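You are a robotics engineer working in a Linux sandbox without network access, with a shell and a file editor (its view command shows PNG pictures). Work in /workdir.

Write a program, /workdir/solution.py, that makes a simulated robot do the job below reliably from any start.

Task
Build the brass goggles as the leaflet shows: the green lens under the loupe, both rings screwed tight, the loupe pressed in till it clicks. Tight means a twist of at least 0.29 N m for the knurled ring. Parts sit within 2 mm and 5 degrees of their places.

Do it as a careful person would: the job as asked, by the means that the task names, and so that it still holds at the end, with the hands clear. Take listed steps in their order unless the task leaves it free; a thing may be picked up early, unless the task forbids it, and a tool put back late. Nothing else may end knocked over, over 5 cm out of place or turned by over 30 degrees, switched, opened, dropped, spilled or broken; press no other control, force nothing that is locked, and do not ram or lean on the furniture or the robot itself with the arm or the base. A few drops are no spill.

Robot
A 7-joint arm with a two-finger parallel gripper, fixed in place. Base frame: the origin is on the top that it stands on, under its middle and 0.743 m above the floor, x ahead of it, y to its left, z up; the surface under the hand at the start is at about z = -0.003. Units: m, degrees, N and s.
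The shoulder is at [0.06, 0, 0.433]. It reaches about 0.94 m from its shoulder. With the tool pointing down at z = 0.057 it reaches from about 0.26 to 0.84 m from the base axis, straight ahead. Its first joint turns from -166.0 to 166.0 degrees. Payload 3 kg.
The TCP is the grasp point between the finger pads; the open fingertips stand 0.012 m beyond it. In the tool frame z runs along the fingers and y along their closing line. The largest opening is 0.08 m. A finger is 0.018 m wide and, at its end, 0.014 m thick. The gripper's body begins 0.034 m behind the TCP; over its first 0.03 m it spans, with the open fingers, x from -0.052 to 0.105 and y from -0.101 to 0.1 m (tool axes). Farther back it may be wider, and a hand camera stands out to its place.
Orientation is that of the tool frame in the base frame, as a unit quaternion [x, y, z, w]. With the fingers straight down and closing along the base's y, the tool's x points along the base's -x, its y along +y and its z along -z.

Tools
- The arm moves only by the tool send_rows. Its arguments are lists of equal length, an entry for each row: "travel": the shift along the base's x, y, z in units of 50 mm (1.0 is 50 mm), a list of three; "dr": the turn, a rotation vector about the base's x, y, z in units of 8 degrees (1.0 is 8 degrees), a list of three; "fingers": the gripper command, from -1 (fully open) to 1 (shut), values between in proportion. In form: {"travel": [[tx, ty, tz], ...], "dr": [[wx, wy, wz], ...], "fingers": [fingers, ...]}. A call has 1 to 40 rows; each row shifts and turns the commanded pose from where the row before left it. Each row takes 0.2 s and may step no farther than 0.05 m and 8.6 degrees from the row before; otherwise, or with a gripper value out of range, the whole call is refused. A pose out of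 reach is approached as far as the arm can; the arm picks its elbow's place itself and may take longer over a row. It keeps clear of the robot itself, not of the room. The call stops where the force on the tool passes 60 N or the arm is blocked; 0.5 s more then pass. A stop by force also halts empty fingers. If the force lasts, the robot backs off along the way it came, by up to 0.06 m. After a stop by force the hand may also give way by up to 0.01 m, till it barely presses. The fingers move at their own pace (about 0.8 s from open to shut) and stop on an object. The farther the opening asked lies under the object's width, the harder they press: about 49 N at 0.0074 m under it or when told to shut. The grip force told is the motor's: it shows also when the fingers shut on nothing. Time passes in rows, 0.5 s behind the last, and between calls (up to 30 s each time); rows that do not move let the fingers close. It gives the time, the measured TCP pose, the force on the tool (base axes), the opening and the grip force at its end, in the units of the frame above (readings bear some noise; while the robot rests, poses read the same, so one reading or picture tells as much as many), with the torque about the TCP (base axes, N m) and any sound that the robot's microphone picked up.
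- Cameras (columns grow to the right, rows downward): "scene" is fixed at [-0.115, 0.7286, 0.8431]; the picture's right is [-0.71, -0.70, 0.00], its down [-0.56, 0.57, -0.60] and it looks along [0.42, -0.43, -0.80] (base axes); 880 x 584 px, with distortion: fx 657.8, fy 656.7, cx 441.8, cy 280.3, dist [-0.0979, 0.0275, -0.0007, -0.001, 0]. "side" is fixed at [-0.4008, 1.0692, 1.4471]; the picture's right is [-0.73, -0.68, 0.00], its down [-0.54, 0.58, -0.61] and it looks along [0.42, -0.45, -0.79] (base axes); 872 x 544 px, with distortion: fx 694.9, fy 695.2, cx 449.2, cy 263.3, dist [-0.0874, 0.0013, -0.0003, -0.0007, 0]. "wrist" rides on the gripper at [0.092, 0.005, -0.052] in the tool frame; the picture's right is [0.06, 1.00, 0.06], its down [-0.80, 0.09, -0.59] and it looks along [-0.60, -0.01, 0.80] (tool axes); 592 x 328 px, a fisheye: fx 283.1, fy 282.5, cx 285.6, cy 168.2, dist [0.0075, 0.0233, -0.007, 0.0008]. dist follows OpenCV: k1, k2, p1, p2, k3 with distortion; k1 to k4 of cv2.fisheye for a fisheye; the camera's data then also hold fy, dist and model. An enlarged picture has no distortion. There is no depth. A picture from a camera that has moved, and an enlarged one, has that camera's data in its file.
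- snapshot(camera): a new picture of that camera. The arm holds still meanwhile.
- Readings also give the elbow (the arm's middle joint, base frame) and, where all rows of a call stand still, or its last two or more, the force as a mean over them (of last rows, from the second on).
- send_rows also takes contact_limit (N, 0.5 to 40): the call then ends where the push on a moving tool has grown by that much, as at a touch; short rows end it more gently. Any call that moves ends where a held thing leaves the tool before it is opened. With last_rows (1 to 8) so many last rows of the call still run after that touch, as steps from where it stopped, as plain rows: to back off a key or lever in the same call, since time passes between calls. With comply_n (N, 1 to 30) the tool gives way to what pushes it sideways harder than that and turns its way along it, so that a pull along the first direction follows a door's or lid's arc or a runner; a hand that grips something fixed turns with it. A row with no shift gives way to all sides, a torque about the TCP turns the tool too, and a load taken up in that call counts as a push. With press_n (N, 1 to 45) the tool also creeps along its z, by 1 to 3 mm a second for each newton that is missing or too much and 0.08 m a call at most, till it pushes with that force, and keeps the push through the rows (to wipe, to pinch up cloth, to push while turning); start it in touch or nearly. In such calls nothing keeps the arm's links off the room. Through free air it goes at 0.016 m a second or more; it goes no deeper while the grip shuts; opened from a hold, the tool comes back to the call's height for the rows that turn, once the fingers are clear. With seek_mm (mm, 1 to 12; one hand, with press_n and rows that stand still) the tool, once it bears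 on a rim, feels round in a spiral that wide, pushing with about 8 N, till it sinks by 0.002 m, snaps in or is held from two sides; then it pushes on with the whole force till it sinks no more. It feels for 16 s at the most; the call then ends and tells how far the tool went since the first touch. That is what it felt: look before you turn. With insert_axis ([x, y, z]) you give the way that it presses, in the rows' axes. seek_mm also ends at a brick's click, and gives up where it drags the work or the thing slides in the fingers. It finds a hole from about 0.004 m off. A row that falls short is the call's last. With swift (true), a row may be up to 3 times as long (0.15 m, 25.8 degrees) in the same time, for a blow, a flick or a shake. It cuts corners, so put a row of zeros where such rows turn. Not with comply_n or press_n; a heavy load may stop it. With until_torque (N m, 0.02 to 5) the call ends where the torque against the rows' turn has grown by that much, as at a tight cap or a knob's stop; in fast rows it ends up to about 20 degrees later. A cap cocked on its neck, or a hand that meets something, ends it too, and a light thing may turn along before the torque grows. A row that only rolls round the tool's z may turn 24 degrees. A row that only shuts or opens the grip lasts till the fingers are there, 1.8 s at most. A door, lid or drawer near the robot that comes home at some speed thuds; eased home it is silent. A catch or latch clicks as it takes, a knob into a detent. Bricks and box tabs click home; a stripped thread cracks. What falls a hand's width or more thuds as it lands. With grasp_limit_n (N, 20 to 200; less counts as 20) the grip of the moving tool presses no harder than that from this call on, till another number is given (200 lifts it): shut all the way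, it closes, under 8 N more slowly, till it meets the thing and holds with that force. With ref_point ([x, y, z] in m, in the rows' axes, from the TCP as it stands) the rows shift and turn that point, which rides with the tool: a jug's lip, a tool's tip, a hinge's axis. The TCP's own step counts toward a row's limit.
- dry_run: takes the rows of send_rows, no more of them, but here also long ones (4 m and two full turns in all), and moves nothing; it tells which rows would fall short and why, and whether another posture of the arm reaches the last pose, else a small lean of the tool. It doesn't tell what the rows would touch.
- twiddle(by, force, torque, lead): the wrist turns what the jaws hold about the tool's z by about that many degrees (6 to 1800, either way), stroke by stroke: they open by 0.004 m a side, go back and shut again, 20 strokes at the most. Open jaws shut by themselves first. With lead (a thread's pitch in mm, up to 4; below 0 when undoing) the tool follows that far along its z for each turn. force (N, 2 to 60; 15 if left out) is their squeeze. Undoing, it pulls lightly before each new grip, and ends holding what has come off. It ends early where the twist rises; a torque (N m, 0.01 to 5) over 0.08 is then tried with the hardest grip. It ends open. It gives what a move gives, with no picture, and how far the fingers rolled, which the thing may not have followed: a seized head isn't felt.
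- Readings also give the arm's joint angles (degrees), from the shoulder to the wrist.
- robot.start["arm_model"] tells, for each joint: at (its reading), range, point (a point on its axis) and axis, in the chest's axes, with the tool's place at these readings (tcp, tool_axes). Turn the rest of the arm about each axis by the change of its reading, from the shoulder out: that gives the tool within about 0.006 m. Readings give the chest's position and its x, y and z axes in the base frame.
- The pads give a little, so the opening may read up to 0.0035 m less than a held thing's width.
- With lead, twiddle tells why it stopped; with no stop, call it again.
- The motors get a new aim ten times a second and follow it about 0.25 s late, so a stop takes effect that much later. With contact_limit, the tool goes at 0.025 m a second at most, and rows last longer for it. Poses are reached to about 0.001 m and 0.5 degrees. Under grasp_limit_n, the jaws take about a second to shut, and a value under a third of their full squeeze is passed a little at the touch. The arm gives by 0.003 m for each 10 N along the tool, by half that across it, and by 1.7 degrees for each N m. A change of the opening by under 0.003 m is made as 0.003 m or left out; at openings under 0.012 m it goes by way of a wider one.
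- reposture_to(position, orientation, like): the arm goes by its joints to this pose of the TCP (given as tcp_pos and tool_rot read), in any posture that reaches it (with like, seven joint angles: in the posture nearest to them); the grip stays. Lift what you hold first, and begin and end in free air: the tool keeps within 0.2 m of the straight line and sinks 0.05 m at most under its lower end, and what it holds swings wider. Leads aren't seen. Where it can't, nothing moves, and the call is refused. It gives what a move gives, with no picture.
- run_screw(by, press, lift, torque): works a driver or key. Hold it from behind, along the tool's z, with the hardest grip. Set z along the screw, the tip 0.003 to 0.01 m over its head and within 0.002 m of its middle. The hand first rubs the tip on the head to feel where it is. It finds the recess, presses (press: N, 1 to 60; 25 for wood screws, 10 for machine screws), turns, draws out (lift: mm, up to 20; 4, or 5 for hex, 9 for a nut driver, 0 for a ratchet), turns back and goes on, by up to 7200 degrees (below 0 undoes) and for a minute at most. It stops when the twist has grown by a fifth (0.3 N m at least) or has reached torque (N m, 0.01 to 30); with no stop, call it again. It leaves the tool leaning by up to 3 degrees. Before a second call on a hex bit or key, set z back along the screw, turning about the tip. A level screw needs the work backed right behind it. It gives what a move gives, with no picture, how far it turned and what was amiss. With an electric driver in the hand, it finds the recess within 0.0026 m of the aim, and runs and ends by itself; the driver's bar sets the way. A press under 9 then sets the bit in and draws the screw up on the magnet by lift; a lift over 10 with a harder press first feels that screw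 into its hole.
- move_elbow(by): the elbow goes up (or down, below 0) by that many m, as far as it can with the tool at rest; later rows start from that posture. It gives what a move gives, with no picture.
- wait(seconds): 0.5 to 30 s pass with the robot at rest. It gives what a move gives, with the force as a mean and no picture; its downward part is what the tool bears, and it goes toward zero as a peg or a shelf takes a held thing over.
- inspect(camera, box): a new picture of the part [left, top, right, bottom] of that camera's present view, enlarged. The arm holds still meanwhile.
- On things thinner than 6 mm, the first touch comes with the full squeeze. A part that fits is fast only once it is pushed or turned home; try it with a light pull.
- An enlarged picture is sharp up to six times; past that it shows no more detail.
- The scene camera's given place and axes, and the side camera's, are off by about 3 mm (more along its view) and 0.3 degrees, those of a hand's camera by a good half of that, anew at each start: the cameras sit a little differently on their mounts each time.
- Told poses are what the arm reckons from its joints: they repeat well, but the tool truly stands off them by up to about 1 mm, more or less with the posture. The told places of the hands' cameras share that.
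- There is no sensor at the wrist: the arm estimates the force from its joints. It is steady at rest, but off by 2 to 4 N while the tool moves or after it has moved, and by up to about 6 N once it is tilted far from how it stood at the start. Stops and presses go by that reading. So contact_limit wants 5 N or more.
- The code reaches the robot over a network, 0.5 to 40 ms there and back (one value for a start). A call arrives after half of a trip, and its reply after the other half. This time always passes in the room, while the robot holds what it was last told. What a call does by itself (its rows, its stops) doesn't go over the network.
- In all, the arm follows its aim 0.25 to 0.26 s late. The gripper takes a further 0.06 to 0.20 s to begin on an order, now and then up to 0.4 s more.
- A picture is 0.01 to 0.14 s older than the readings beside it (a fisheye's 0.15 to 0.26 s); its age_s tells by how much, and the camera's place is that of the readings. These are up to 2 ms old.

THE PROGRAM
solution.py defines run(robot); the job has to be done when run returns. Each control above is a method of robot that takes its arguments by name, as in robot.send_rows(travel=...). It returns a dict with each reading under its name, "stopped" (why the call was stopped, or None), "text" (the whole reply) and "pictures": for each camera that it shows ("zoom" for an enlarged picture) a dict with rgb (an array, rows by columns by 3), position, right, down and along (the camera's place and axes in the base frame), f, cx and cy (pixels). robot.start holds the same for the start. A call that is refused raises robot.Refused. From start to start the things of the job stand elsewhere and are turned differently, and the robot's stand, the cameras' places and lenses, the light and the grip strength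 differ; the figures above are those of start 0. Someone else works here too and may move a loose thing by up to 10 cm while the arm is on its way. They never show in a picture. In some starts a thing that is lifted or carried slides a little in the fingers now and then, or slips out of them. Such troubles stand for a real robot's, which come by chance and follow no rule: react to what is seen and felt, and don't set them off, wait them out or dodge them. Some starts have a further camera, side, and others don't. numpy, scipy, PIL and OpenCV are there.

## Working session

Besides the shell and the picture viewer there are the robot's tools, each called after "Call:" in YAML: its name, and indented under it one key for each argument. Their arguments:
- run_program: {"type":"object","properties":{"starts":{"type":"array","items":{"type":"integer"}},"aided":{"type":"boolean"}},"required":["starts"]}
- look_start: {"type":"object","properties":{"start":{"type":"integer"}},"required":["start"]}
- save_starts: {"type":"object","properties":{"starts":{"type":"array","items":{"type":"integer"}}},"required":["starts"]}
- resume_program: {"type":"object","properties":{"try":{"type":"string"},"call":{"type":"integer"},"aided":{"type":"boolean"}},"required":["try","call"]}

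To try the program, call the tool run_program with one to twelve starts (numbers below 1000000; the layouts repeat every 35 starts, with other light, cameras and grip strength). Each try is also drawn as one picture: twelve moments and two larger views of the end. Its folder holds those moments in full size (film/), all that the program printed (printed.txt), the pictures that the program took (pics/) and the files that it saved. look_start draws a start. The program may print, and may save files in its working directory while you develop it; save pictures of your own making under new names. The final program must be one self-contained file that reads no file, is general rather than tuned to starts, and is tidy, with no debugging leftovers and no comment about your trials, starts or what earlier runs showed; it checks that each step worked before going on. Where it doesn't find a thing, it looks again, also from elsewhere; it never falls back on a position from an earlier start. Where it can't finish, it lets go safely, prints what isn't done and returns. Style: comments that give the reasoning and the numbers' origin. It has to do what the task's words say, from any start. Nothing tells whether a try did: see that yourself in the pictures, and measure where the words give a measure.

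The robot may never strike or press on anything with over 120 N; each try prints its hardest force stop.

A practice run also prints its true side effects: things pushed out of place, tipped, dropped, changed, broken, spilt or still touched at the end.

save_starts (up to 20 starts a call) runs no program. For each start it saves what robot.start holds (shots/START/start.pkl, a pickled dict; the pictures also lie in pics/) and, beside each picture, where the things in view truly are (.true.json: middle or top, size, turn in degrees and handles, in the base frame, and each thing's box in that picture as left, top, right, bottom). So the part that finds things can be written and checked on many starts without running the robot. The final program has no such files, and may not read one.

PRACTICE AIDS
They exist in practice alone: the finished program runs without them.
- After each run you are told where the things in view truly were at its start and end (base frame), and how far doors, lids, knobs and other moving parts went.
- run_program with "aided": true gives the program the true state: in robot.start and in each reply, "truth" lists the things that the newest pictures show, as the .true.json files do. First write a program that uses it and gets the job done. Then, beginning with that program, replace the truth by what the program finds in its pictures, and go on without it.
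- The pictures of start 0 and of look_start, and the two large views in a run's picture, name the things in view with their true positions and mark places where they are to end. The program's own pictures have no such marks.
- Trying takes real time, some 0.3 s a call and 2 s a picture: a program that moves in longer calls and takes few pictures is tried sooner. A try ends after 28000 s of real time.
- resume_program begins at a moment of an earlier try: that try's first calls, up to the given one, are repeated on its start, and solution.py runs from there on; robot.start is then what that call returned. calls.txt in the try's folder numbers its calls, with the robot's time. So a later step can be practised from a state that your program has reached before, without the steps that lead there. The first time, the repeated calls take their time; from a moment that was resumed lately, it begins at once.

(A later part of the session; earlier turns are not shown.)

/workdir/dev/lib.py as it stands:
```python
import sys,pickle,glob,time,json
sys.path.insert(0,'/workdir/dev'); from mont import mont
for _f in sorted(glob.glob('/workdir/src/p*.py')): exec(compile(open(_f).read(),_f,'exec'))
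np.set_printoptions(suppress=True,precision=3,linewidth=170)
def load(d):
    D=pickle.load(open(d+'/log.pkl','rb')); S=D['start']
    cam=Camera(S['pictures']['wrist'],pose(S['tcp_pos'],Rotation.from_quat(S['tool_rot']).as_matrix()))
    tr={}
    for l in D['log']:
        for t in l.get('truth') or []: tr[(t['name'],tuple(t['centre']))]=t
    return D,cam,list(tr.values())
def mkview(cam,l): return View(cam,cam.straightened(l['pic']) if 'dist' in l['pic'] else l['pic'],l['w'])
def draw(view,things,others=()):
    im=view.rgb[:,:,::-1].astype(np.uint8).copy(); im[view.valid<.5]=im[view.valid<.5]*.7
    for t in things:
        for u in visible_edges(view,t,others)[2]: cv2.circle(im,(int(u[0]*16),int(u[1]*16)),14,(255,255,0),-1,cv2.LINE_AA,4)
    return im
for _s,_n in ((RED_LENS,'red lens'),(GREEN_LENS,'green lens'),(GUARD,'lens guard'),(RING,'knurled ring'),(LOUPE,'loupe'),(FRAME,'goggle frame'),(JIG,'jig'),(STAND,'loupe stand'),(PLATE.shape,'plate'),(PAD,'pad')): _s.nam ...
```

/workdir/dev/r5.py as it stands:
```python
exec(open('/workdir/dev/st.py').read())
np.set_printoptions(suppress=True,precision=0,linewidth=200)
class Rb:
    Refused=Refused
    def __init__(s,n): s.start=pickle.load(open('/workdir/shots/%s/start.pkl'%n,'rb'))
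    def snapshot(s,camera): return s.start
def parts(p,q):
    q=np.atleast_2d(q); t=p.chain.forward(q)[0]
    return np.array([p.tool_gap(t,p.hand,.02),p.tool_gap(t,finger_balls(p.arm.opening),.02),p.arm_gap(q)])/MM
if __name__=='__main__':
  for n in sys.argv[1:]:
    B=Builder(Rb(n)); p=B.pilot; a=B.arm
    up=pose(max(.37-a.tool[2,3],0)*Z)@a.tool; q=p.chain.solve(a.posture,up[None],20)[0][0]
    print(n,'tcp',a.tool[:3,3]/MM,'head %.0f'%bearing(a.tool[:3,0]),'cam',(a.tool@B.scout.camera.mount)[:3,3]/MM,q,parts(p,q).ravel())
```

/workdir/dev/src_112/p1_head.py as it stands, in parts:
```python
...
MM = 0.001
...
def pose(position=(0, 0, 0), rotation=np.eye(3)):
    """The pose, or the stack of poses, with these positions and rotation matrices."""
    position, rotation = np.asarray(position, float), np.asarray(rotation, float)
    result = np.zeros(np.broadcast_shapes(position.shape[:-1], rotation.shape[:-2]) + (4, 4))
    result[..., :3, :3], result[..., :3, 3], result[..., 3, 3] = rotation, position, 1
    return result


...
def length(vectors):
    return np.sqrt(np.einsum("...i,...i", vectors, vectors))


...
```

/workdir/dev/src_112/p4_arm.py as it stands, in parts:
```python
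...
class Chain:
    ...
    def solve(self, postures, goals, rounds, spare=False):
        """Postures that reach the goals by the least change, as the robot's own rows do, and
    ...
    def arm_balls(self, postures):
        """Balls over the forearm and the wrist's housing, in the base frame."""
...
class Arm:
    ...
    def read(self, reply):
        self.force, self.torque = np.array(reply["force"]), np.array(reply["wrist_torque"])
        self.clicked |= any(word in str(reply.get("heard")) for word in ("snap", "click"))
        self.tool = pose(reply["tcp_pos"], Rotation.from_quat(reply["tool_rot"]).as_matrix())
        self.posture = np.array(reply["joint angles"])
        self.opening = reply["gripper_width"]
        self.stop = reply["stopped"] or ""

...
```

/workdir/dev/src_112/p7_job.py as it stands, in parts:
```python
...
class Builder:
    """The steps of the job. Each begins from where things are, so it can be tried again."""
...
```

```bash
cd /workdir && sed -n 1,330p src/p7_job.py
```

```text
# ---------------------------------------------------------------------------------------
# Grips
# ---------------------------------------------------------------------------------------

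# How far over a round part's foot the fingertips take it; half of a lens sinks into its cup.
TIP_HEIGHT = {RED_LENS: 8.9, GREEN_LENS: 8.9, GUARD: 2, RING: 4}


class Pinch:
    """Two opposite sides of a part for the pads to close on, in the part's own frame and mm:
    their distance, the point midway, the possible closing lines, and points of each side."""

    def __init__(self, across, centre, lines, sides):
        self.across, self.centre, self.lines = across, centre, lines
        self.sides = np.array(sides)[..., :3]

    def width(self, thing):
        return self.across * thing.scale


def wall(shape):
    """The pinch across a round part, or across the loupe's knob."""
    low, high, radius = shape.solids[0].figures[:3]
    return Pinch(2 * radius, (low + high) / 2 * Z, circle(1, 0, 24)[:, :3],
                 [segment(low * Z, high * Z, 12)])


# The loupe's lens is in the way of a finger that leans over its knob. From the knob's back to
# the far rim of the lens, though, it can be taken at any lean; and its lens, which stands on
# edge when it lies, can nearly always be reached by its two faces. On its head it offers its peg.
SPAN = Pinch(49.6, (18.9, 0, 42), turn(np.outer(np.add.outer((0, 180), (-12, 0, 12)), Z))[:, :3, 0],
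             [segment((0, 0, 39.2), (0, 0, 48), 8), segment((31.1, 0, 39.6), (31.1, 0, 44.6), 8)])
FACES = Pinch(5, (31.1, 0, 42.1), np.array([Z, -Z]), [circle(11.9, 42.1, 24, (31.1, 0))])
PEG = Pinch(5.9, (0, 0, 5), unit(corners(1, 0)), [segment(Z, PEG_LENGTH * Z, 8)])


def lowest_tips(lean):
    """How near the bench the fingertips' middle may come, in mm: a leaning tip's corner dips."""
    return 1.5 + 9 * np.abs(np.sin(np.radians(lean)))


def round_grips(thing):
    """Tool poses that take an upright round part by its wall, and their costs. In a tight
    place the pads' very edges will do."""
    heading, lean, higher, aside = grid(np.arange(0, 360, 7.5), np.arange(-32, 33, 8), (0, 2.5),
                                        (0, -10, 10))
    height = np.maximum(TIP_HEIGHT[thing.shape] * thing.size, lowest_tips(lean)) + higher
    tips = np.outer(height, Z) + aside[:, None] * turn(np.outer(heading, Z))[:, :3, 0]
    goals = thing.pose @ pose(tips * MM) @ pointing_down(heading, lean) @ pose(-TIP * Z)
    return goals, np.abs(lean) / 6 + higher + np.abs(aside) / 2


def way_in(grips, width):
    """From where the hand goes in to each grip, and the openings that its fingers pass."""
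    return -0.065 * grips[:, :3, 2], (width + 3.5 * MM, width + 9 * MM)


def lowest(tools, parts):
    """How low some balls on the tool come at each of its poses."""
    return (tools[..., 2, :3] @ parts[:, :3].T + tools[..., 2, 3:] - parts[:, 3]).min(-1)


def rests(held, tilt):
    """The two poses over the origin in which the hand can lay a part down at some tilt."""
    if held.shape is LOUPE:
        spins = (-LOUPE_ROLL, LOUPE_ROLL)
    else:
        spins = (-90, 90) - bearing(held.pose[1, :3])       # the closing line lies level
    places = turn(-tilt * Y) @ turn(np.outer(spins, Z)) @ pose(-held.shape.middle * held.scale * Z)
    return np.array([pose(-held.at(place).points()[:, 2].min() * Z) @ place for place in places])


def turning_grips(pilot, thing, pinch, tilt, height=0.0):
    """Grips by which a part, however it lies, can be set down with its axis at some tilt,
    `height` over the bench. For each direction of the fingers the grip with room that has the
    part deepest between the pads is kept; the shallower that is, the more it costs."""
    fingers = np.vstack([finger_balls(pinch.width(thing) + more * MM) for more in (3.5, 9)])
    fingers = fingers[fingers[:, 2] > -15 * MM] + (0, 0, 0, 1.2 * MM)
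    parts = np.vstack([fingers, pilot.hand + (0, 0, 0, 6 * MM)])
    lines = pinch.lines @ thing.pose[:3, :3].T
    offsets = np.column_stack(grid(np.arange(-12, 13), 0, np.arange(-3, 18, 0.6))) * MM
    grips, costs = [thing.pose], [np.inf]
    for line, lean in itertools.product(lines[np.abs(lines[:, 2]) < 0.45], range(-64, 65, 4)):
        level = unit(np.cross(Z, line))
        centred = (pose(thing.point(*pinch.centre), np.c_[level, line, np.cross(level, line)])
                   @ turn(lean * Y))
        held = thing.at(inverse(centred) @ thing.pose)
        x, _, z = np.moveaxis(carried(held.pose, pinch.sides * held.scale)
                              + offsets[:, None, None], -1, 0) / MM
        hold = (np.minimum(9 - np.abs(x), 9 - np.abs(z - 3)) / 5).clip(0, 1).mean(2).min(1)
        tools = centred @ pose(-offsets)
        laid = (rests(held, tilt) @ inverse(held.pose))[:, None] @ pose(-offsets)
        fits = ((hold > 0.1) & (lowest(laid, parts).max(0) > -height)
                & (lowest(tools, parts) > pilot.room.level))
        fits[fits] = pilot.tool_gap(tools[fits], fingers) > 0
        if fits.any():
            grips.append(tools[(fits * hold).argmax()])
            costs.append(1.5 / (fits * hold).max())
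    return np.array(grips), np.array(costs)


# ---------------------------------------------------------------------------------------
# The job
# ---------------------------------------------------------------------------------------

HOVER = 0.022   # how far over the first touch a part is checked, with its seat still in sight

# What goes on each cup, from the bottom up.
STACKS = [("frame", "green lens", "first guard", "first ring"),
          ("frame", "red lens", "second guard", "second ring")]

# Where a round part's foot comes to lie in the frame, how far over that it may first touch, and
# how near it must be before it is let go (mm). A ring comes to lie on the start of its thread,
# near which it is never lifted again, for it would take the frame along. Three turns of 1.5 mm
# pitch then draw it down.
SEAT = {RED_LENS: (LEDGE, 8, 3), GREEN_LENS: (LEDGE, 8, 3), GUARD: (CUP_TOP, 8, 3),
        RING: (37.2, 12, 6)}
TIGHT_FOOT = 32.5
STAND_SEAT = STAND_SOCKET_TOP - PEG_LENGTH

# In N m. Tight is 0.29; a reading scatters by 0.1, and the wrist's friction adds up to 0.25.
SNUG_TWIST, TIGHT_TWIST, AMPLE_TWIST = 0.22, 0.36, 0.55


class Builder:
    """The steps of the job. Each begins from where things are, so it can be tried again."""

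    def __init__(self, robot):
        self.arm, self.things = Arm(robot), {}
        camera = Camera(robot.snapshot(camera="wrist")["pictures"]["wrist"], self.arm.tool)
        self.pilot = Pilot(self.arm, camera, self.things)
        self.scout = Scout(self.arm, camera, self.pilot)
        self.taken = None       # the held part's name, its width, and where the tool took it
        self.twists = {stack[-1]: 0 for stack in STACKS}    # what each ring last stood up to

    def pick(self, name, pinch, goals, costs):
        """Takes a part by the best of the grips, after a last look that it is still there."""
        arm, thing = self.arm, self.things[name]
        width = pinch.width(thing)
        backs, openings = way_in(goals, width)
        index = self.pilot.reach(goals, costs, backs, openings)
        view = self.scout.zoom(thing.middle, 0.045)
        if not self.scout.measure(name, [view], thing, freedom(3, 1, 1, thing.shape is LOUPE)):
            self.scout.lose(name, thing)
            raise Setback(f"the {name} is no longer where it was")
        seen = self.things[name]
        if seen.shifted(thing):
            raise Setback(f"the {name} has shifted")
        goal = pose(seen.middle - thing.middle) @ goals[index]
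        arm.jaws(max(openings))
        if (not arm.line(pose(backs[index] / 8) @ goal, contact_limit=TOUCH)
                or arm.feel(goal) > 2.5 * MM):
            self.scout.lose(name, seen)
            raise Setback(f"the fingers met something on their way to the {name}")
        arm.jaws(0, grasp_limit_n=200 if thing.shape is LOUPE else 35)
        if abs(arm.opening - width) > 2.5 * MM:
            self.scout.lose(name, seen)
            raise Setback(f"the fingers missed the {name}")
        self.taken = name, width, goal
        self.pilot.held = seen.at(inverse(goal) @ self.things.pop(name).pose)
        self.lift(seen)
        self.measure_held()

    def lift(self, thing):
        """A part that is not lying may sit in something, so it is drawn out along its axis. The
        loupe is first righted about its peg, which wedges in a socket as long as it leans."""
        arm, axis = self.arm, thing.pose[:3, 2] if thing.tilt < 45 else Z
        if thing.shape is LOUPE and thing.tilt < 45:
            peg = pose(thing.point(*PEG.centre))
            arm.line(peg @ turn(np.degrees(np.cross(axis, Z))) @ inverse(peg) @ arm.aim, 0.01)
            axis = Z
        # A stop takes effect about 20 N late, which still keeps under the arm's own at 60.
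        if not arm.shift(0.04 * axis, speed=0.025, contact_limit=25):
            self.let_go()
            raise Setback(f"the {self.taken[0]} does not come free")

    def take(self, name, pinch, grips_for):
        """Picks a part; one that lies so that no grip has room is first laid out better."""
        for _ in range(4):
            with contextlib.suppress(NoRoom):
                return self.pick(name, pinch, *grips_for(self.scout.where(name)))
            self.lay_out(name)
        raise Setback(f"the {name} does not come to lie right")

    def lay_out(self, name):
        """Moves a part to a clear spot, and turns it as near upright as the hand can. That is
        by a quarter turn at most, so one that is upside down goes by way of its edge."""
        thing = self.scout.where(name)
        if thing.shape is LOUPE:
            # From its head it only has to be leant well over, and then settles on its side.
            ways = [(pinch, 90) for pinch in (FACES, SPAN, wall(LOUPE))]
            ways += [(PEG, tilt) for tilt in (120, 135, HEADSTAND_TILT)]
        else:
            ways = [(wall(thing.shape), tilt) for tilt in (0, 90, 97, 180)]
        for pinch, tilt in ways:
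            with contextlib.suppress(NoRoom):
                self.pick(name, pinch, *turning_grips(self.pilot, thing, pinch, tilt))
            if self.pilot.held:
                return self.put_down(tilt)
        return self.drag(name)

    def drag(self, name):
        """Slides a part that is too hemmed in for a proper grip toward the open bench. Any bit
        of it between the fingertips will do for that, so the hand may stand as it fits."""
        arm, pilot, thing, opening = self.arm, self.pilot, self.things[name], 0.025
        bits = carried(thing.pose, thing.shape.core * thing.scale)
        spots = np.unique((bits * (1, 1, 0) / 0.007).round(), axis=0) * 0.007
        spot, heading, lean = grid(range(len(spots)), np.arange(0, 360, 15), (-30, -15, 0, 15, 30))
        tips = spots[spot] + np.outer(thing.points()[:, 2].min() + lowest_tips(lean) * MM, Z)
        goals = pose(tips) @ pointing_down(heading, lean) @ pose(-TIP * Z)
        costs = np.abs(lean) / 10 + (length(tips - thing.middle) / 0.015) ** 2
        goal = goals[pilot.reach(goals, costs, 0.065 * Z, [opening])]
        arm.jaws(opening)
        if arm.feel(goal) < 4 * MM:
            arm.jaws(0, grasp_limit_n=20)
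            self.scout.lose(name, thing)        # it is no obstacle to itself
            load = np.c_[carried(inverse(goal), bits), np.zeros(len(bits))]
            parts = np.vstack([pilot.hand, finger_balls(opening), load])
            # Straight ways in 24 directions, each as far as it stays free.
            ways = np.multiply.outer(np.arange(0.02, 0.16, 0.01), circle(1, 0, 24)[:, :3])
            blocked = np.cumsum([pilot.tool_gap(pose(shifts) @ goal, parts, -1) < 0
                                 for shifts in ways], 0).ravel()
            ways = ways.reshape(-1, 3)
            arm.shift(ways[np.argmin(self.scout.crowding(thing.middle + ways) + 100 * blocked)],
                      contact_limit=TOUCH)
            self.things[name] = thing.at(arm.tool @ inverse(goal) @ thing.pose)
            arm.jaws(opening)
        self.let_go()
        self.scout.look_again(name)

    def put_down(self, tilt):
        """Lays the held part on a clear spot; on its side, so that its next grip has room."""
        pilot, held = self.pilot, self.pilot.held
        spots, costs = self.scout.clear_spots()
        way, spot, heading = grid((0, 1), range(len(spots)), np.arange(0, 360, 20))
        places = pose(spots[spot]) @ turn(np.outer(heading, Z))
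        # A little chance keeps a part from being laid down in the same awkward way twice.
        costs = costs[spot] + 2 * RANDOM.random(len(spot))
        pinch, height = (SPAN, STAND_SEAT) if held.shape is LOUPE else (wall(held.shape), 0)
        for side, rest in enumerate(rests(held, 90)) if tilt else ():
            grips, holds = turning_grips(pilot, held.at(places[0] @ rest), pinch, 0,
                                         height * held.scale)
            grips = places[way == side] @ inverse(places[0]) @ grips[holds.argmin()]
            later = pilot.weigh(grips, holds.min(), *way_in(grips, pinch.width(held)))[0]
            costs[way == side] += later.clip(0, 40)
        # The loupe's far end would jar on the bench like a lever, so it is let go just above.
        places = pose(3 * MM * (held.shape is LOUPE) * Z) @ places
        self.lower(None, places @ rests(held, tilt)[way], costs, 2 * MM, 5 * MM)
        self.let_go()
        self.scout.look_again(self.taken[0])

    def measure_held(self):
        """Sees how the part lies in the fingers now; it may have slid."""
        held = self.pilot.held
        guess, loupe = held.at(self.arm.tool @ held.pose), held.shape is LOUPE
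        view = self.scout.zoom(guess.middle, 0.055 if loupe else 0.04)
        if visible_edges(view, guess, ())[0].sum() < 70:
            return      # the fingers hide it, so that a fit would be worse than none
        for spread in (freedom(2, 2, 4, 4 * loupe), freedom(4, 4, 10, 10 * loupe)):
            share, seen = fit([view], guess, spread, tries=16)
            if share > FOUND:
                self.pilot.held = seen.at(inverse(view.tool) @ seen.pose)
                return
        raise Setback(f"the {self.taken[0]} is not in the fingers as it was taken")

    def lower(self, base, seats, costs, depth, allowance):
        """Lowers the held part into the best of the seats. It may touch `depth` above the seat
        and must get within `allowance` of it. The part and the thing that it goes onto, its
        base, are measured from one pose of the arm, so that the arm's own errors cancel."""
        arm, pilot, scout = self.arm, self.pilot, self.scout
        sure = base == "frame"      # the rings may hide the frame, but its jig keeps it in place
        for _ in range(6):
            planned = seats @ inverse(pilot.held.pose)
            index = pilot.reach(planned, costs, (depth + HOVER) * Z)
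            if base:
                before, point = self.things[base], seats[index, :3, 3]
                view = scout.zoom(point, 0.05)
                seen = scout.measure(base, [view], before, freedom(1.5, 0.5, 0, 0.5))
                if self.things[base].shifted(before):       # one view is too little to trust that
                    seen, self.things[base] = False, before
                doubt = not (seen or sure)
                if doubt and scout.look_again(base).shifted(before):
                    raise Setback(f"the {base} has shifted")
                seats = pose(self.things[base].point(*before.local(point)) - point) @ seats
                if doubt:
                    sure = True
                    continue
            self.measure_held()
            goal = seats[index] @ inverse(pilot.held.pose)
            if (length((goal - planned[index])[:3, 3]) > 4 * MM
                    or length(turn_between(goal, planned[index])) > 4):
                continue
            if arm.line(pose((depth + 3 * MM) * Z) @ goal, contact_limit=TOUCH):
                if pilot.held.shape is RING:
                    # A thread takes with a jerk, which can throw the other lens out of its cup.
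                    # The lightest grip softens it, and so does making up for the wrist's lag.
                    arm.jaws(0, grasp_limit_n=20)
                    goal[:3, :3] = (arm.aim @ inverse(arm.tool) @ goal)[:3, :3]
                if arm.feel(pose(-MM * Z) @ goal) > allowance + MM and base:
                    arm.wiggle()
                if (arm.tool - goal)[2, 3] < allowance:
                    return
            arm.line(pose((depth + HOVER) * Z) @ goal, 0.03)
        raise Setback(f"the {self.taken[0]} does not go into its seat")

    def let_go(self):
        """Opens a little, rises clear, and only then opens wide."""
        arm, held = self.arm, self.pilot.held
        if held:
            self.things[self.taken[0]], self.pilot.held = held.at(arm.tool @ held.pose), None
        arm.jaws(max(arm.asked, arm.opening + 10 * MM * (arm.asked == 0)))
        if arm.tool[2, 3] < 0.1:
            arm.shift(0.05 * Z)
        arm.jaws(FULL_OPENING)

    def lies_at(self, name, seat, within):
        """Whether a part, as last seen, stands upright at a point of the frame (in its mm)."""
        thing = self.scout.where(name)
        off = self.things["frame"].local(thing.pose[:3, 3]) - seat
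        return max(length(off[:2]), abs(off[2])) < within and thing.tilt < 3.5

    def view_seat(self, seat, count):
        """Close views of a point of the frame. They also tell how the frame lies now, for it
        has a little play in its jig."""
        frame = self.things["frame"]
        views = self.scout.close_views(frame.point(*seat) + 0.012 * Z, 0.055, count)
        self.scout.measure("frame", views, frame, freedom(1, 0.4, 0, 1))
        return views
```

```bash
cd /workdir && sed -n 330,602p src/p7_job.py
```

```text
        return views

    def check(self, name, seat, within):
        """Looks whether a part that was let go sits in its seat; in doubt, from more sides."""
        for count in (2, 4):
            views = self.view_seat(seat, count)
            found = self.scout.measure(name, views, self.things[name],
                                       freedom(1.5, 1.5, 3, 2 * (name == "loupe")))
            if found and self.lies_at(name, seat, within):
                return
        if not found:
            self.scout.lose(name, self.things[name])
        raise Setback(f"the {name} does not sit right")

    def survey(self):
        self.arm.jaws(FULL_OPENING)
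        self.arm.shift(max(0.37 - self.arm.tool[2, 3], 0) * Z, speed=0.15)
        self.scout.take_stock()

    def uncover(self, name):
        """Takes away what lies on a part: the loupe to its stand, and the later parts of its
        own stack to a clear spot."""
        way_up = self.things[name].points() + np.linspace(0, 0.03, 7)[:, None, None] * Z
        over = [key for key, thing in self.things.items() if thing.distance(way_up).min() < 3 * MM]
        if "loupe" in over:
            self.stand_loupe()
        stack = STACKS[name in STACKS[1]]
        for later in stack[:stack.index(name):-1]:
            if later in over:
                self.lay_out(later)

    def make_room(self):
        """Moves out any part that the hand could hardly get at once the cups are built up."""
        frame, things = self.things["frame"], self.things
        rings = {cup: Thing(RING, pose(frame.point(*cup, CUP_TOP)), frame.size) for cup in CUPS}
        for name in STACKS[0][1:] + STACKS[1][1:]:
            thing = self.scout.where(name)
            if frame.distance(thing.middle) < 0.1:
                pinch, (grips, costs) = wall(thing.shape), round_grips(thing)
                things.update(rings)
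                later = self.pilot.weigh(grips, costs, *way_in(grips, pinch.width(thing)))[0]
                for cup in CUPS:
                    del things[cup]
                if np.isfinite(later).sum() < 10:
                    self.uncover(name)
                    with contextlib.suppress(NoRoom):
                        self.pick(name, pinch, grips, costs)
                    if self.pilot.held:
                        self.put_down(0)

    def mount(self, name, cup, within=1.5):
        """Sets a lens, a guard or a ring on one of the cups, unless it sits there already."""
        shape, base = SHAPES[name], STACKS[cup][STACKS[cup].index(name) - 1]
        foot, depth, allowance = SEAT[shape]
        seat = np.r_[CUPS[cup], foot]
        if self.lies_at(name, seat, within):
            return
        # The part beneath may have come off again; a few mm are only the frame's play in its jig.
        if base != "frame":
            self.mount(base, cup, 8)
        self.uncover(name)
        self.take(name, wall(shape), round_grips)
        # A part has to pass over the one beneath it, which has a little play on its cup.
        frame = self.things["frame"]
        point = frame.point(*seat)
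        if base != "frame":
            point[:2] = self.things[base].middle[:2]
        # A guard's spokes go along the strap, as on the leaflet. Leaning fingers would meet the
        # cup before a lens is right down, so they may let it slide the last bit.
        spin, short = grid(np.arange(0, 360, 60 if shape is GUARD else 10), (0, 1.5, 3, 4.5))
        seats = pose(point + np.outer(short, Z) * MM, frame.pose[:3, :3]) @ turn(np.outer(spin, Z))
        self.lower(base, seats, 2 * short, depth * frame.scale, allowance * MM)
        self.let_go()
        self.check(name, seat, 1.5)

    def tighten(self, opening, enough):
        """Turns the ring on in small steps with the hardest grip; its seat stiffens by only
        0.05 N m a degree. Tells the twist reached, over what the wrist reads when it turns
        nothing; only the mean of three steps counts, or one less twice its scatter."""
        arm = self.arm
        idle = np.mean([arm.roll(1) for _ in range(5)])
        arm.jaws(0, grasp_limit_n=200)
        twists, reached = [0, 0], 0
        while reached < enough and len(twists) < 16:
            twists.append(arm.roll(2) - idle)
            reached = max(reached, np.mean(twists[-3:]), twists[-1] - 0.2)
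        arm.jaws(opening)
        return reached

    def screw_down(self, name, first, stroke, opening):
        """Turns a ring clockwise, stroke by stroke from the first pose, and tells whether it
        got tight. A light grip runs it down, so that it cannot be driven hard into its seat."""
        arm, rolled, snug = self.arm, 0, self.twists[name] > SNUG_TWIST
        while rolled < 5 * 360:
            arm.line(first)
            if snug:
                # Where the pads slide short of an ample twist, two tight turns are the proof.
                enough = TIGHT_TWIST if self.twists[name] >= TIGHT_TWIST else AMPLE_TWIST
                self.twists[name] = self.tighten(opening, enough)
                if self.twists[name] >= enough:
                    return True
                snug = self.twists[name] > SNUG_TWIST
            else:
                arm.jaws(0, grasp_limit_n=20)
                if abs(arm.opening - wall(RING).width(self.things[name])) > 2.5 * MM:
                    return False
                free = arm.line(first @ turn(stroke * Z), until_torque=0.35)
                snug = not free or arm.torque[2] > SNUG_TWIST or rolled > 3 * 360
                arm.jaws(opening)
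            rolled += max(length(turn_between(first, arm.tool)), 10)
        return False

    def screw_on(self, name, cup):
        """Sets a ring on its thread, runs it down, and draws it tight."""
        arm, pilot, tight = self.arm, self.pilot, np.r_[CUPS[cup], TIGHT_FOOT]
        if not self.lies_at(name, tight + 2 * Z, 4.2):          # not on its thread yet
            self.mount(name, cup)
        frame, ring = self.things["frame"], self.things[name]
        # The gap between the rings is 24 mm, so the 14 mm fingers may open only a little.
        opening = wall(RING).width(ring) + 5 * MM
        # At this height the pads bear on the ring all its way down.
        centre = frame.point(*CUPS[cup], TIGHT_FOOT + TIP_HEIGHT[RING]) + TIP * Z
        goals = pose(centre) @ pointing_down(np.arange(0, 360, 10), 0)
        room = pilot.roll_room(goals, pilot.weigh(goals, 0, 0.04 * Z, [opening])[1])
        costs = np.where(room > 10, 500 / (room + 1), np.inf)      # about the strokes needed
        index = pilot.reach(goals, costs, 0.04 * Z, [opening])
        arm.jaws(opening + 2 * MM)
        if not arm.line(goals[index], 0.02, contact_limit=TOUCH):
            self.scout.lose(name, ring)
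            raise Setback(f"the fingers met something on their way to the {name}")
        arm.jaws(opening)
        first = goals[index] @ turn(-room[index] * Z)
        done = self.screw_down(name, first, 2 * room[index], opening)
        self.let_go()
        self.things[name] = ring.at(pose(frame.point(*tight)))
        self.check(name, tight, 1.5)
        if not done:
            raise Setback(f"the {name} is not tight")

    def try_rings(self):
        """Makes sure that neither ring has worked loose, before the loupe bars the way."""
        for cup, stack in enumerate(STACKS):
            with contextlib.suppress(NoRoom):
                self.screw_on(stack[-1], cup)

    def plugging_grips(self, pinch, seats, easy_lean):
        """Grips on the loupe, costed also by how well it can then be plugged into one of the
        seats: with room for the arm, with little lean, and not seen end-on by the camera."""
        loupe, pilot = self.things["loupe"], self.pilot
        grips, costs = turning_grips(pilot, loupe, pinch, 0, seats[0, 2, 3] - pilot.room.level)
        axes = loupe.pose[:3, 2] @ grips[:, :3, :3]
        costs += ((angle_between(axes, -Z) / easy_lean) ** 2
                  + 8 * (axes @ unit(self.scout.camera.mount[:3, 3])) ** 4)
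        return grips, np.min([pilot.weigh(seat @ inverse(loupe.pose) @ grips, costs, 0.033 * Z,
                                          [pinch.width(loupe) + more for more in (0, 0.01)])[0]
                              for seat in seats], 0)

    def stand_loupe(self):
        """The loupe lies on its side, but must be held from above to go into the frame; its
        stand holds it upright while the hand changes its grip."""
        if self.scout.where("loupe").tilt < 25:
            return
        stand = self.scout.where("stand")
        seats = (stand.pose @ pose(STAND_SEAT * stand.scale * Z)
                 @ turn(np.outer((45, 135, 225, 315), Z)))      # the square peg fits four ways
        self.take("loupe", SPAN, lambda _: self.plugging_grips(SPAN, seats, 45))
        self.lower("stand", seats, 0, PEG_LENGTH * stand.scale, 4 * MM)
        self.let_go()
        if self.scout.look_again("loupe").tilt > 25:
            raise Setback("the loupe does not stand in its stand")

    def press(self, most):
        """Pushes down in steps of 5 N until something clicks, giving way to any push sideways:
        the arm yields by 0.3 mm a newton along the tool and by half that across it."""
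        arm = self.arm
        first, floor = arm.force * (1, 1, 0), arm.tool[2, 3] - 7 * MM
        for _ in range(16):
            if arm.clicked or arm.force[2] > most or arm.tool[2, 3] < floor:
                break
            arm.shift((arm.force - first) * (0.1, 0.1, 0) * MM - 1.5 * MM * Z)
        arm.line(arm.tool)

    def fit_loupe(self):
        """Plugs the loupe into the frame, with its lens over the green one."""
        arm, scale = self.arm, self.things["frame"].scale
        seat = np.r_[SOCKET_AT, SOCKET_TOP - PEG_LENGTH]
        if not self.lies_at("loupe", seat, 4):
            self.stand_loupe()
            self.view_seat(seat, 3)
            seats = self.things["frame"].pose @ pose(seat * scale) @ turn([225 * Z])
            self.pick("loupe", wall(LOUPE), *self.plugging_grips(wall(LOUPE), seats, 8))
            arm.clicked = False
            self.lower("frame", seats, 0, PEG_LENGTH * scale, 5 * MM)
            self.press(25)                      # more would slide the knob through the pads
            self.let_go()
        if not arm.clicked:
            top = self.things["loupe"].point(0, 0, LOUPE_LENGTH)
            goals = pose(top + (TIP + 4 * MM) * Z) @ pointing_down(np.arange(0, 360, 15), 0)
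            arm.jaws(0)
            goal = goals[self.pilot.reach(goals, 0, 0.02 * Z)]
            arm.line(pose(-8 * MM * Z) @ goal, 0.01, contact_limit=TOUCH)
            self.press(48)                      # push fits take up to 42 N; the arm stops at 60
            self.let_go()
        self.check("loupe", seat, 1.2)
        if not arm.clicked:
            raise Setback("the loupe has not clicked")

    def put_back(self, cramped):
        """Lowers the held part to where it came from, or failing that where it is. It goes to a
        clear spot instead if it would be in the way again, on the frame, or would be taken
        again by a grip that has proved too `cramped`."""
        arm, pilot, origin = self.arm, self.pilot, self.taken[2]
        if cramped or self.things["frame"].distance(origin[:3, 3]) < 0.03:
            with contextlib.suppress(NoRoom):
                self.put_down(90 if pilot.held.shape is LOUPE else 0)
        if pilot.held:
            with contextlib.suppress(NoRoom):
                pilot.reach((pose(0.03 * Z) @ origin)[None], 0)
            arm.shift((origin - arm.aim)[2, 3] * Z, speed=0.015, contact_limit=TOUCH)

    def recover(self, setback):
        """Frees the hand after a setback."""
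        arm, pilot = self.arm, self.pilot
        arm.rest()
        if pilot.held and arm.opening > self.taken[1] - 3 * MM:
            with contextlib.suppress(Setback):
                self.put_back(isinstance(setback, NoRoom))
        if pilot.held:
            self.scout.lose(self.taken[0], pilot.held.at(arm.tool @ pilot.held.pose))
            pilot.held = None
        with contextlib.suppress(Setback):
            self.let_go()

    def withdraw(self):
        next(self.scout.viewpoints(self.things["frame"].middle, 0.3, 1))

    def steps(self):
        """The leaflet's steps in order, each as (title, method, its arguments)."""
        return [("find the kit", self.survey),
                ("make room round the frame", self.make_room),
                ("set the green lens in its cup", self.mount, "green lens", 0),
                ("set the red lens in its cup", self.mount, "red lens", 1),
                ("put a guard over the green lens", self.mount, "first guard", 0),
                ("put a guard over the red lens", self.mount, "second guard", 1),
                ("screw a ring over the green lens", self.screw_on, "first ring", 0),
                ("screw a ring over the red lens", self.screw_on, "second ring", 1),
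                ("stand the loupe up", self.stand_loupe),
                ("try both rings again", self.try_rings),
                ("click the loupe in", self.fit_loupe),
                ("take the hand away", self.withdraw)]

    def build(self):
        """Takes the steps one by one; a step that keeps failing ends the job."""
        steps = self.steps()
        for index, (_, step, *arguments) in enumerate(steps):
            reasons = []
            while len(reasons) < 10 and max(map(reasons.count, reasons), default=0) < 4:
                self.pilot.whim = 2 * len(reasons)
                try:
                    step(*arguments)
                    break
                except Exception as setback:    # whatever it was, the hand must come free safely
                    reasons.append(str(setback))
                    self.recover(setback)
            else:
                print(f"Stopped because {reasons[-1]}. Not done:",
                      "; ".join(title for title, *_ in steps[index:]))
                return
        print("The goggles are built.")


def run(robot):
    Builder(robot).build()
```

```bash
cd /workdir && cat dev/st.py | head -30; python3 dev/r5.py 404 1013 1043 1279 7 1077 0; ls shots | wc -l; ls shots/1013/pics
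```

```text
exec(open('/workdir/dev/lib.py').read())
ALL={s.name:s for s in (FRAME,JIG,STAND,LOUPE,RING,GUARD,RED_LENS,GREEN_LENS)}
def record(d):
    f=open(d+'/rec.pkl','rb'); D=pickle.load(f)
    with contextlib.suppress(EOFError):
        while True: D['rec'].append(pickle.load(f))
    return D
def decoded(r):
    r=dict(r)
    if r.get('pictures'): r['pictures']={k:dict(p,rgb=cv2.imdecode(p['rgb'],1) if p['rgb'].ndim<3 else p['rgb']) for k,p in r['pictures'].items()}
    return r
class Refused(Exception): pass
class Done(BaseException): pass
class Replay:
    Refused=Refused
    def __init__(s,d,stop=10**9): D=record(d); s.start=D['start']; s.rec=D['rec']; s.i=0; s.stop=stop
    def __getattr__(s,name):
        def f(**k):
            if s.i>=min(s.stop,len(s.rec)): raise Done('end')
            n,a,r=s.rec[s.i]
            if n!=name:
                if name=='reposture_to': return decoded(s.rec[s.i-1][2])
                while s.rec[s.i][0]=='reposture_to': s.i+=1
                n,a,r=s.rec[s.i]
                if n!=name: raise Done(f'diverged at {s.i} {n} {name}')
            s.i+=1
            if isinstance(r,str): raise Refused(r)
            return decoded(r)
        return f
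def restore(d,f):
404 tcp [-73. 328. 283.] head 180 cam [-159.  328.  338.] [ 51. -56.  59. 154.  48.  72.  74.] [ 36.  66. -88.]
1013 tcp [-80. 326. 302.] head 180 cam [-172.  332.  357.] [ 52. -56.  58. 154.  48.  72.  75.] [ 30.  60. -84.]
1043 tcp [-44. 408. 291.] head 180 cam [-135.  403.  345.] [ 60. -24.  44. 146.  21.  53.  89.] [ 86. 133. -24.]
1279 tcp [ -9. 396. 306.] head -180 cam [-94. 392. 356.] [ 59. -27.  41. 150.  22.  53.  83.] [ 86. 133. -13.]
7 tcp [-28. 399. 281.] head 180 cam [-117.  400.  336.] [ 58. -27.  44. 148.  23.  54.  85.] [ 86. 133. -24.]
1077 tcp [-83. 534. 328.] head 180 cam [-176.  536.  383.] [126.   5. -21. 122.   2.  53. 103.] [ 86. 133.  45.]
0 tcp [500. 205. 249.] head 180 cam [407. 210. 302.] [ 24.  -6.   1. 135.   0.  51.  25.] [ 86. 133.  76.]
93
000_scene.json
000_scene.png
000_scene.true.json
000_side.json
000_side.png
000_side.true.json
000_wrist.json
000_wrist.png
000_wrist.true.json
```

View /workdir/shots/1013/pics/000_scene.png

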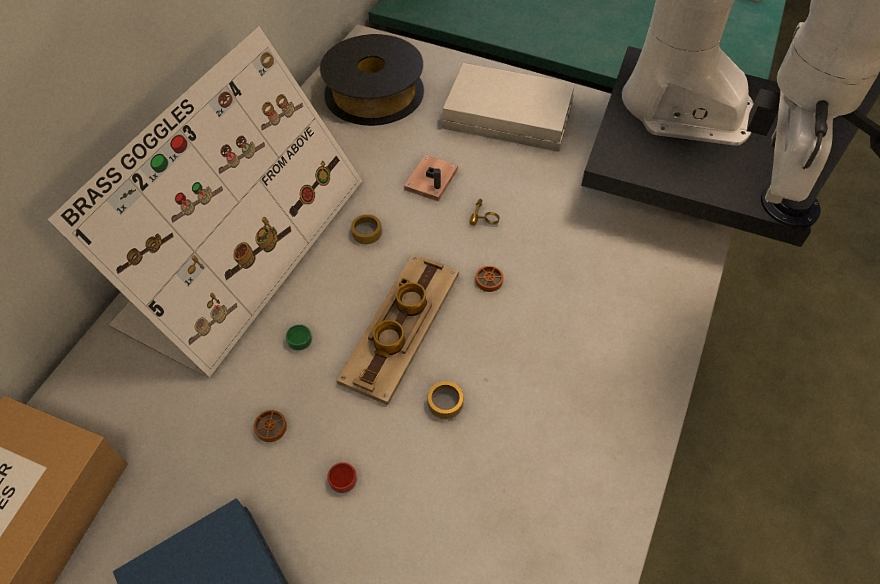

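View /workdir/shots/1013/pics/000_side.png

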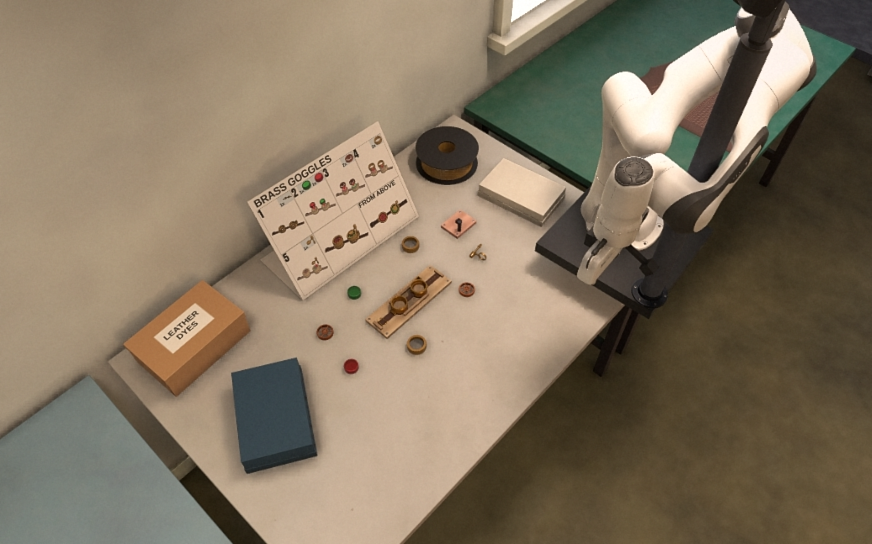

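```bash
cd /workdir; cat > dev/r8.py <<'E'
import sys; A=sys.argv[1:]; sys.argv=sys.argv[:1]
exec(open('/workdir/dev/r5.py').read())
for n in A:
    B=Builder(Rb(n)); p=B.pilot; a=B.arm
    b=p.chain.arm_balls(a.posture[None])[0]
    print(n, a.posture); print(np.c_[b[:,:3]/MM, length(b[:,:2]-(-.16,.17))/MM])
    for d in [(0,0,.08),(.05,0,0),(.1,0,0),(.15,0,0),(.2,0,0),(0,.1,0),(.1,.1,0),(.07,.14,0)]:
        q=a.posture
        for s in np.linspace(.1,1,10): q=p.chain.solve(q,(pose(np.array(d)*s)@a.tool)[None],6)[0][0]
        print(d,q,parts(p,q).ravel())
E
python3 dev/r8.py 404 1013 7
```

```text
404 [ 45. -51.  74. 158.  60.  60.  70.]
[[-159. -109.  649.  279.]
 [-104.  246.  491.   94.]
 [-122.  197.  521.   47.]
 [-140.  149.  551.   29.]
 [-158.  100.  582.   70.]
 [-176.   52.  612.  119.]
 [-194.    3.  642.  170.]
 [-212.  -45.  672.  222.]
 [-169.  270.  491.  101.]
 [-178.  218.  521.   51.]
 [-177.  163.  551.   19.]]
(0, 0, 0.08) [ 49. -57.  60. 154.  50.  72.  73.] [ 36.  66. -89.]
(0.05, 0, 0) [ 42. -50.  71. 161.  59.  58.  63.] [ 76. 103. -97.]
(0.1, 0, 0) [ 37. -48.  68. 163.  57.  57.  56.] [ 86. 133. -59.]
(0.15, 0, 0) [ 30. -46.  66. 164.  54.  54.  49.] [ 86. 133. -40.]
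(0.2, 0, 0) [ 22. -42.  65. 163.  51.  51.  42.] [ 86. 133. -38.]
(0, 0.1, 0) [ 21. -44.  88. 142.  56.  57.  68.] [ 86. 133. -90.]
(0.1, 0.1, 0) [ 13. -40.  84. 146.  53.  54.  57.] [ 86. 133. -96.]
(0.07, 0.14, 0) [  6. -41.  92. 138.  53.  55.  61.] [  86.  133. -104.]
1013 [ 49. -51.  70. 158.  56.  61.  73.]
[[-148. -120.  654.  290.]
 [-106.  242.  509.   90.]
 [-122.  192.  538.   44.]
 [-138.  142.  567.   36.]
 [-154.   92.  596.   78.]
 [-169.   42.  625.  129.]
 [-185.   -8.  654.  180.]
 [-201.  -58.  683.  232.]
 [-173.  263.  509.   94.]
 [-179.  210.  538.   45.]
 [-176.  154.  567.   23.]]
(0, 0, 0.08) [ 52. -57.  57. 153.  47.  74.  75.] [ 30.  60. -82.]
(0.05, 0, 0) [ 46. -50.  66. 161.  55.  60.  66.] [ 69.  96. -98.]
(0.1, 0, 0) [ 41. -49.  63. 163.  52.  58.  59.] [ 86. 133. -63.]
(0.15, 0, 0) [ 35. -46.  60. 164.  49.  56.  53.] [ 86. 133. -24.]
(0.2, 0, 0) [ 28. -43.  58. 163.  46.  53.  46.] [ 86. 133. -18.]
(0, 0.1, 0) [ 24. -42.  84. 142.  52.  57.  71.] [ 86. 133. -92.]
(0.1, 0.1, 0) [ 18. -37.  79. 146.  48.  54.  61.] [ 86. 133. -77.]
(0.07, 0.14, 0) [ 10. -37.  88. 138.  48.  55.  65.] [  86.  133. -105.]
7 [ 55. -13.  49. 154.  16.  36.  91.]
[[ -1.  22. 753. 217.]
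 [-27. 311. 488. 193.]
 [-27. 276. 537. 170.]
 [-26. 240. 585. 151.]
 [-26. 205. 634. 139.]
 [-26. 170. 683. 134.]
 [-25. 135. 731. 139.]
 [-25. 100. 780. 152.]
 [-97. 310. 488. 153.]
 [-87. 275. 537. 128.]
 [-66. 240. 585. 117.]]
(0, 0, 0.08) [ 60. -25.  43. 149.  21.  52.  86.] [ 86. 133. -20.]
(0.05, 0, 0) [ 53. -13.  45. 155.  16.  36.  84.] [ 86. 133.  33.]
(0.1, 0, 0) [ 50. -13.  40. 155.  14.  35.  78.] [ 86. 133.  65.]
(0.15, 0, 0) [ 46. -11.  37. 155.  12.  35.  73.] [ 86. 133.  76.]
(0.2, 0, 0) [ 42.  -9.  33. 153.   9.  35.  68.] [ 86. 133.  76.]
(0, 0.1, 0) [ 50.  10.  50. 135. -12.  39. 108.] [ 86. 133.  76.]
(0.1, 0.1, 0) [ 44.   7.  44. 137.  -8.  38.  94.] [ 86. 133.  76.]
(0.07, 0.14, 0) [ 48.  15.  44. 129. -16.  42. 103.] [ 86. 133.  76.]
```

```bash
cd /workdir; python3 dev/r7.py 404 1013 7; cat > solution.py <<'E'
import numpy as np
def run(robot):
    r=robot.dry_run(travel=[[1,0,0]]*6,dr=[[0,0,0]]*6,fingers=[-1]*6); print(r['text'][:600])
    for i in range(14):
        r=robot.send_rows(travel=[[.1,0,0]]*3,dr=[[0,0,0]]*3,fingers=[-1]*3,contact_limit=7)
        print(i,r['tcp_pos'],r['force'],r['joint angles'],r['elbow'],r['stopped'])
        if r['stopped']: break
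E
```

```text
404 views 13 [ 63. -42.  49. 155.  35.  61.  84.] [-88. -88. -88. -88. -88. -88. -87. -87. -86. -85. -85. -84. -83. -82. -81. -80.]
1013 views the camera cannot be swept over the bench
7 views 15 [ 65. -26.  37. 149.  19.  53.  88.] [-24. -24. -24. -23. -23. -23. -22. -22. -22. -21. -21. -20. -20. -19. -19. -19.]
```

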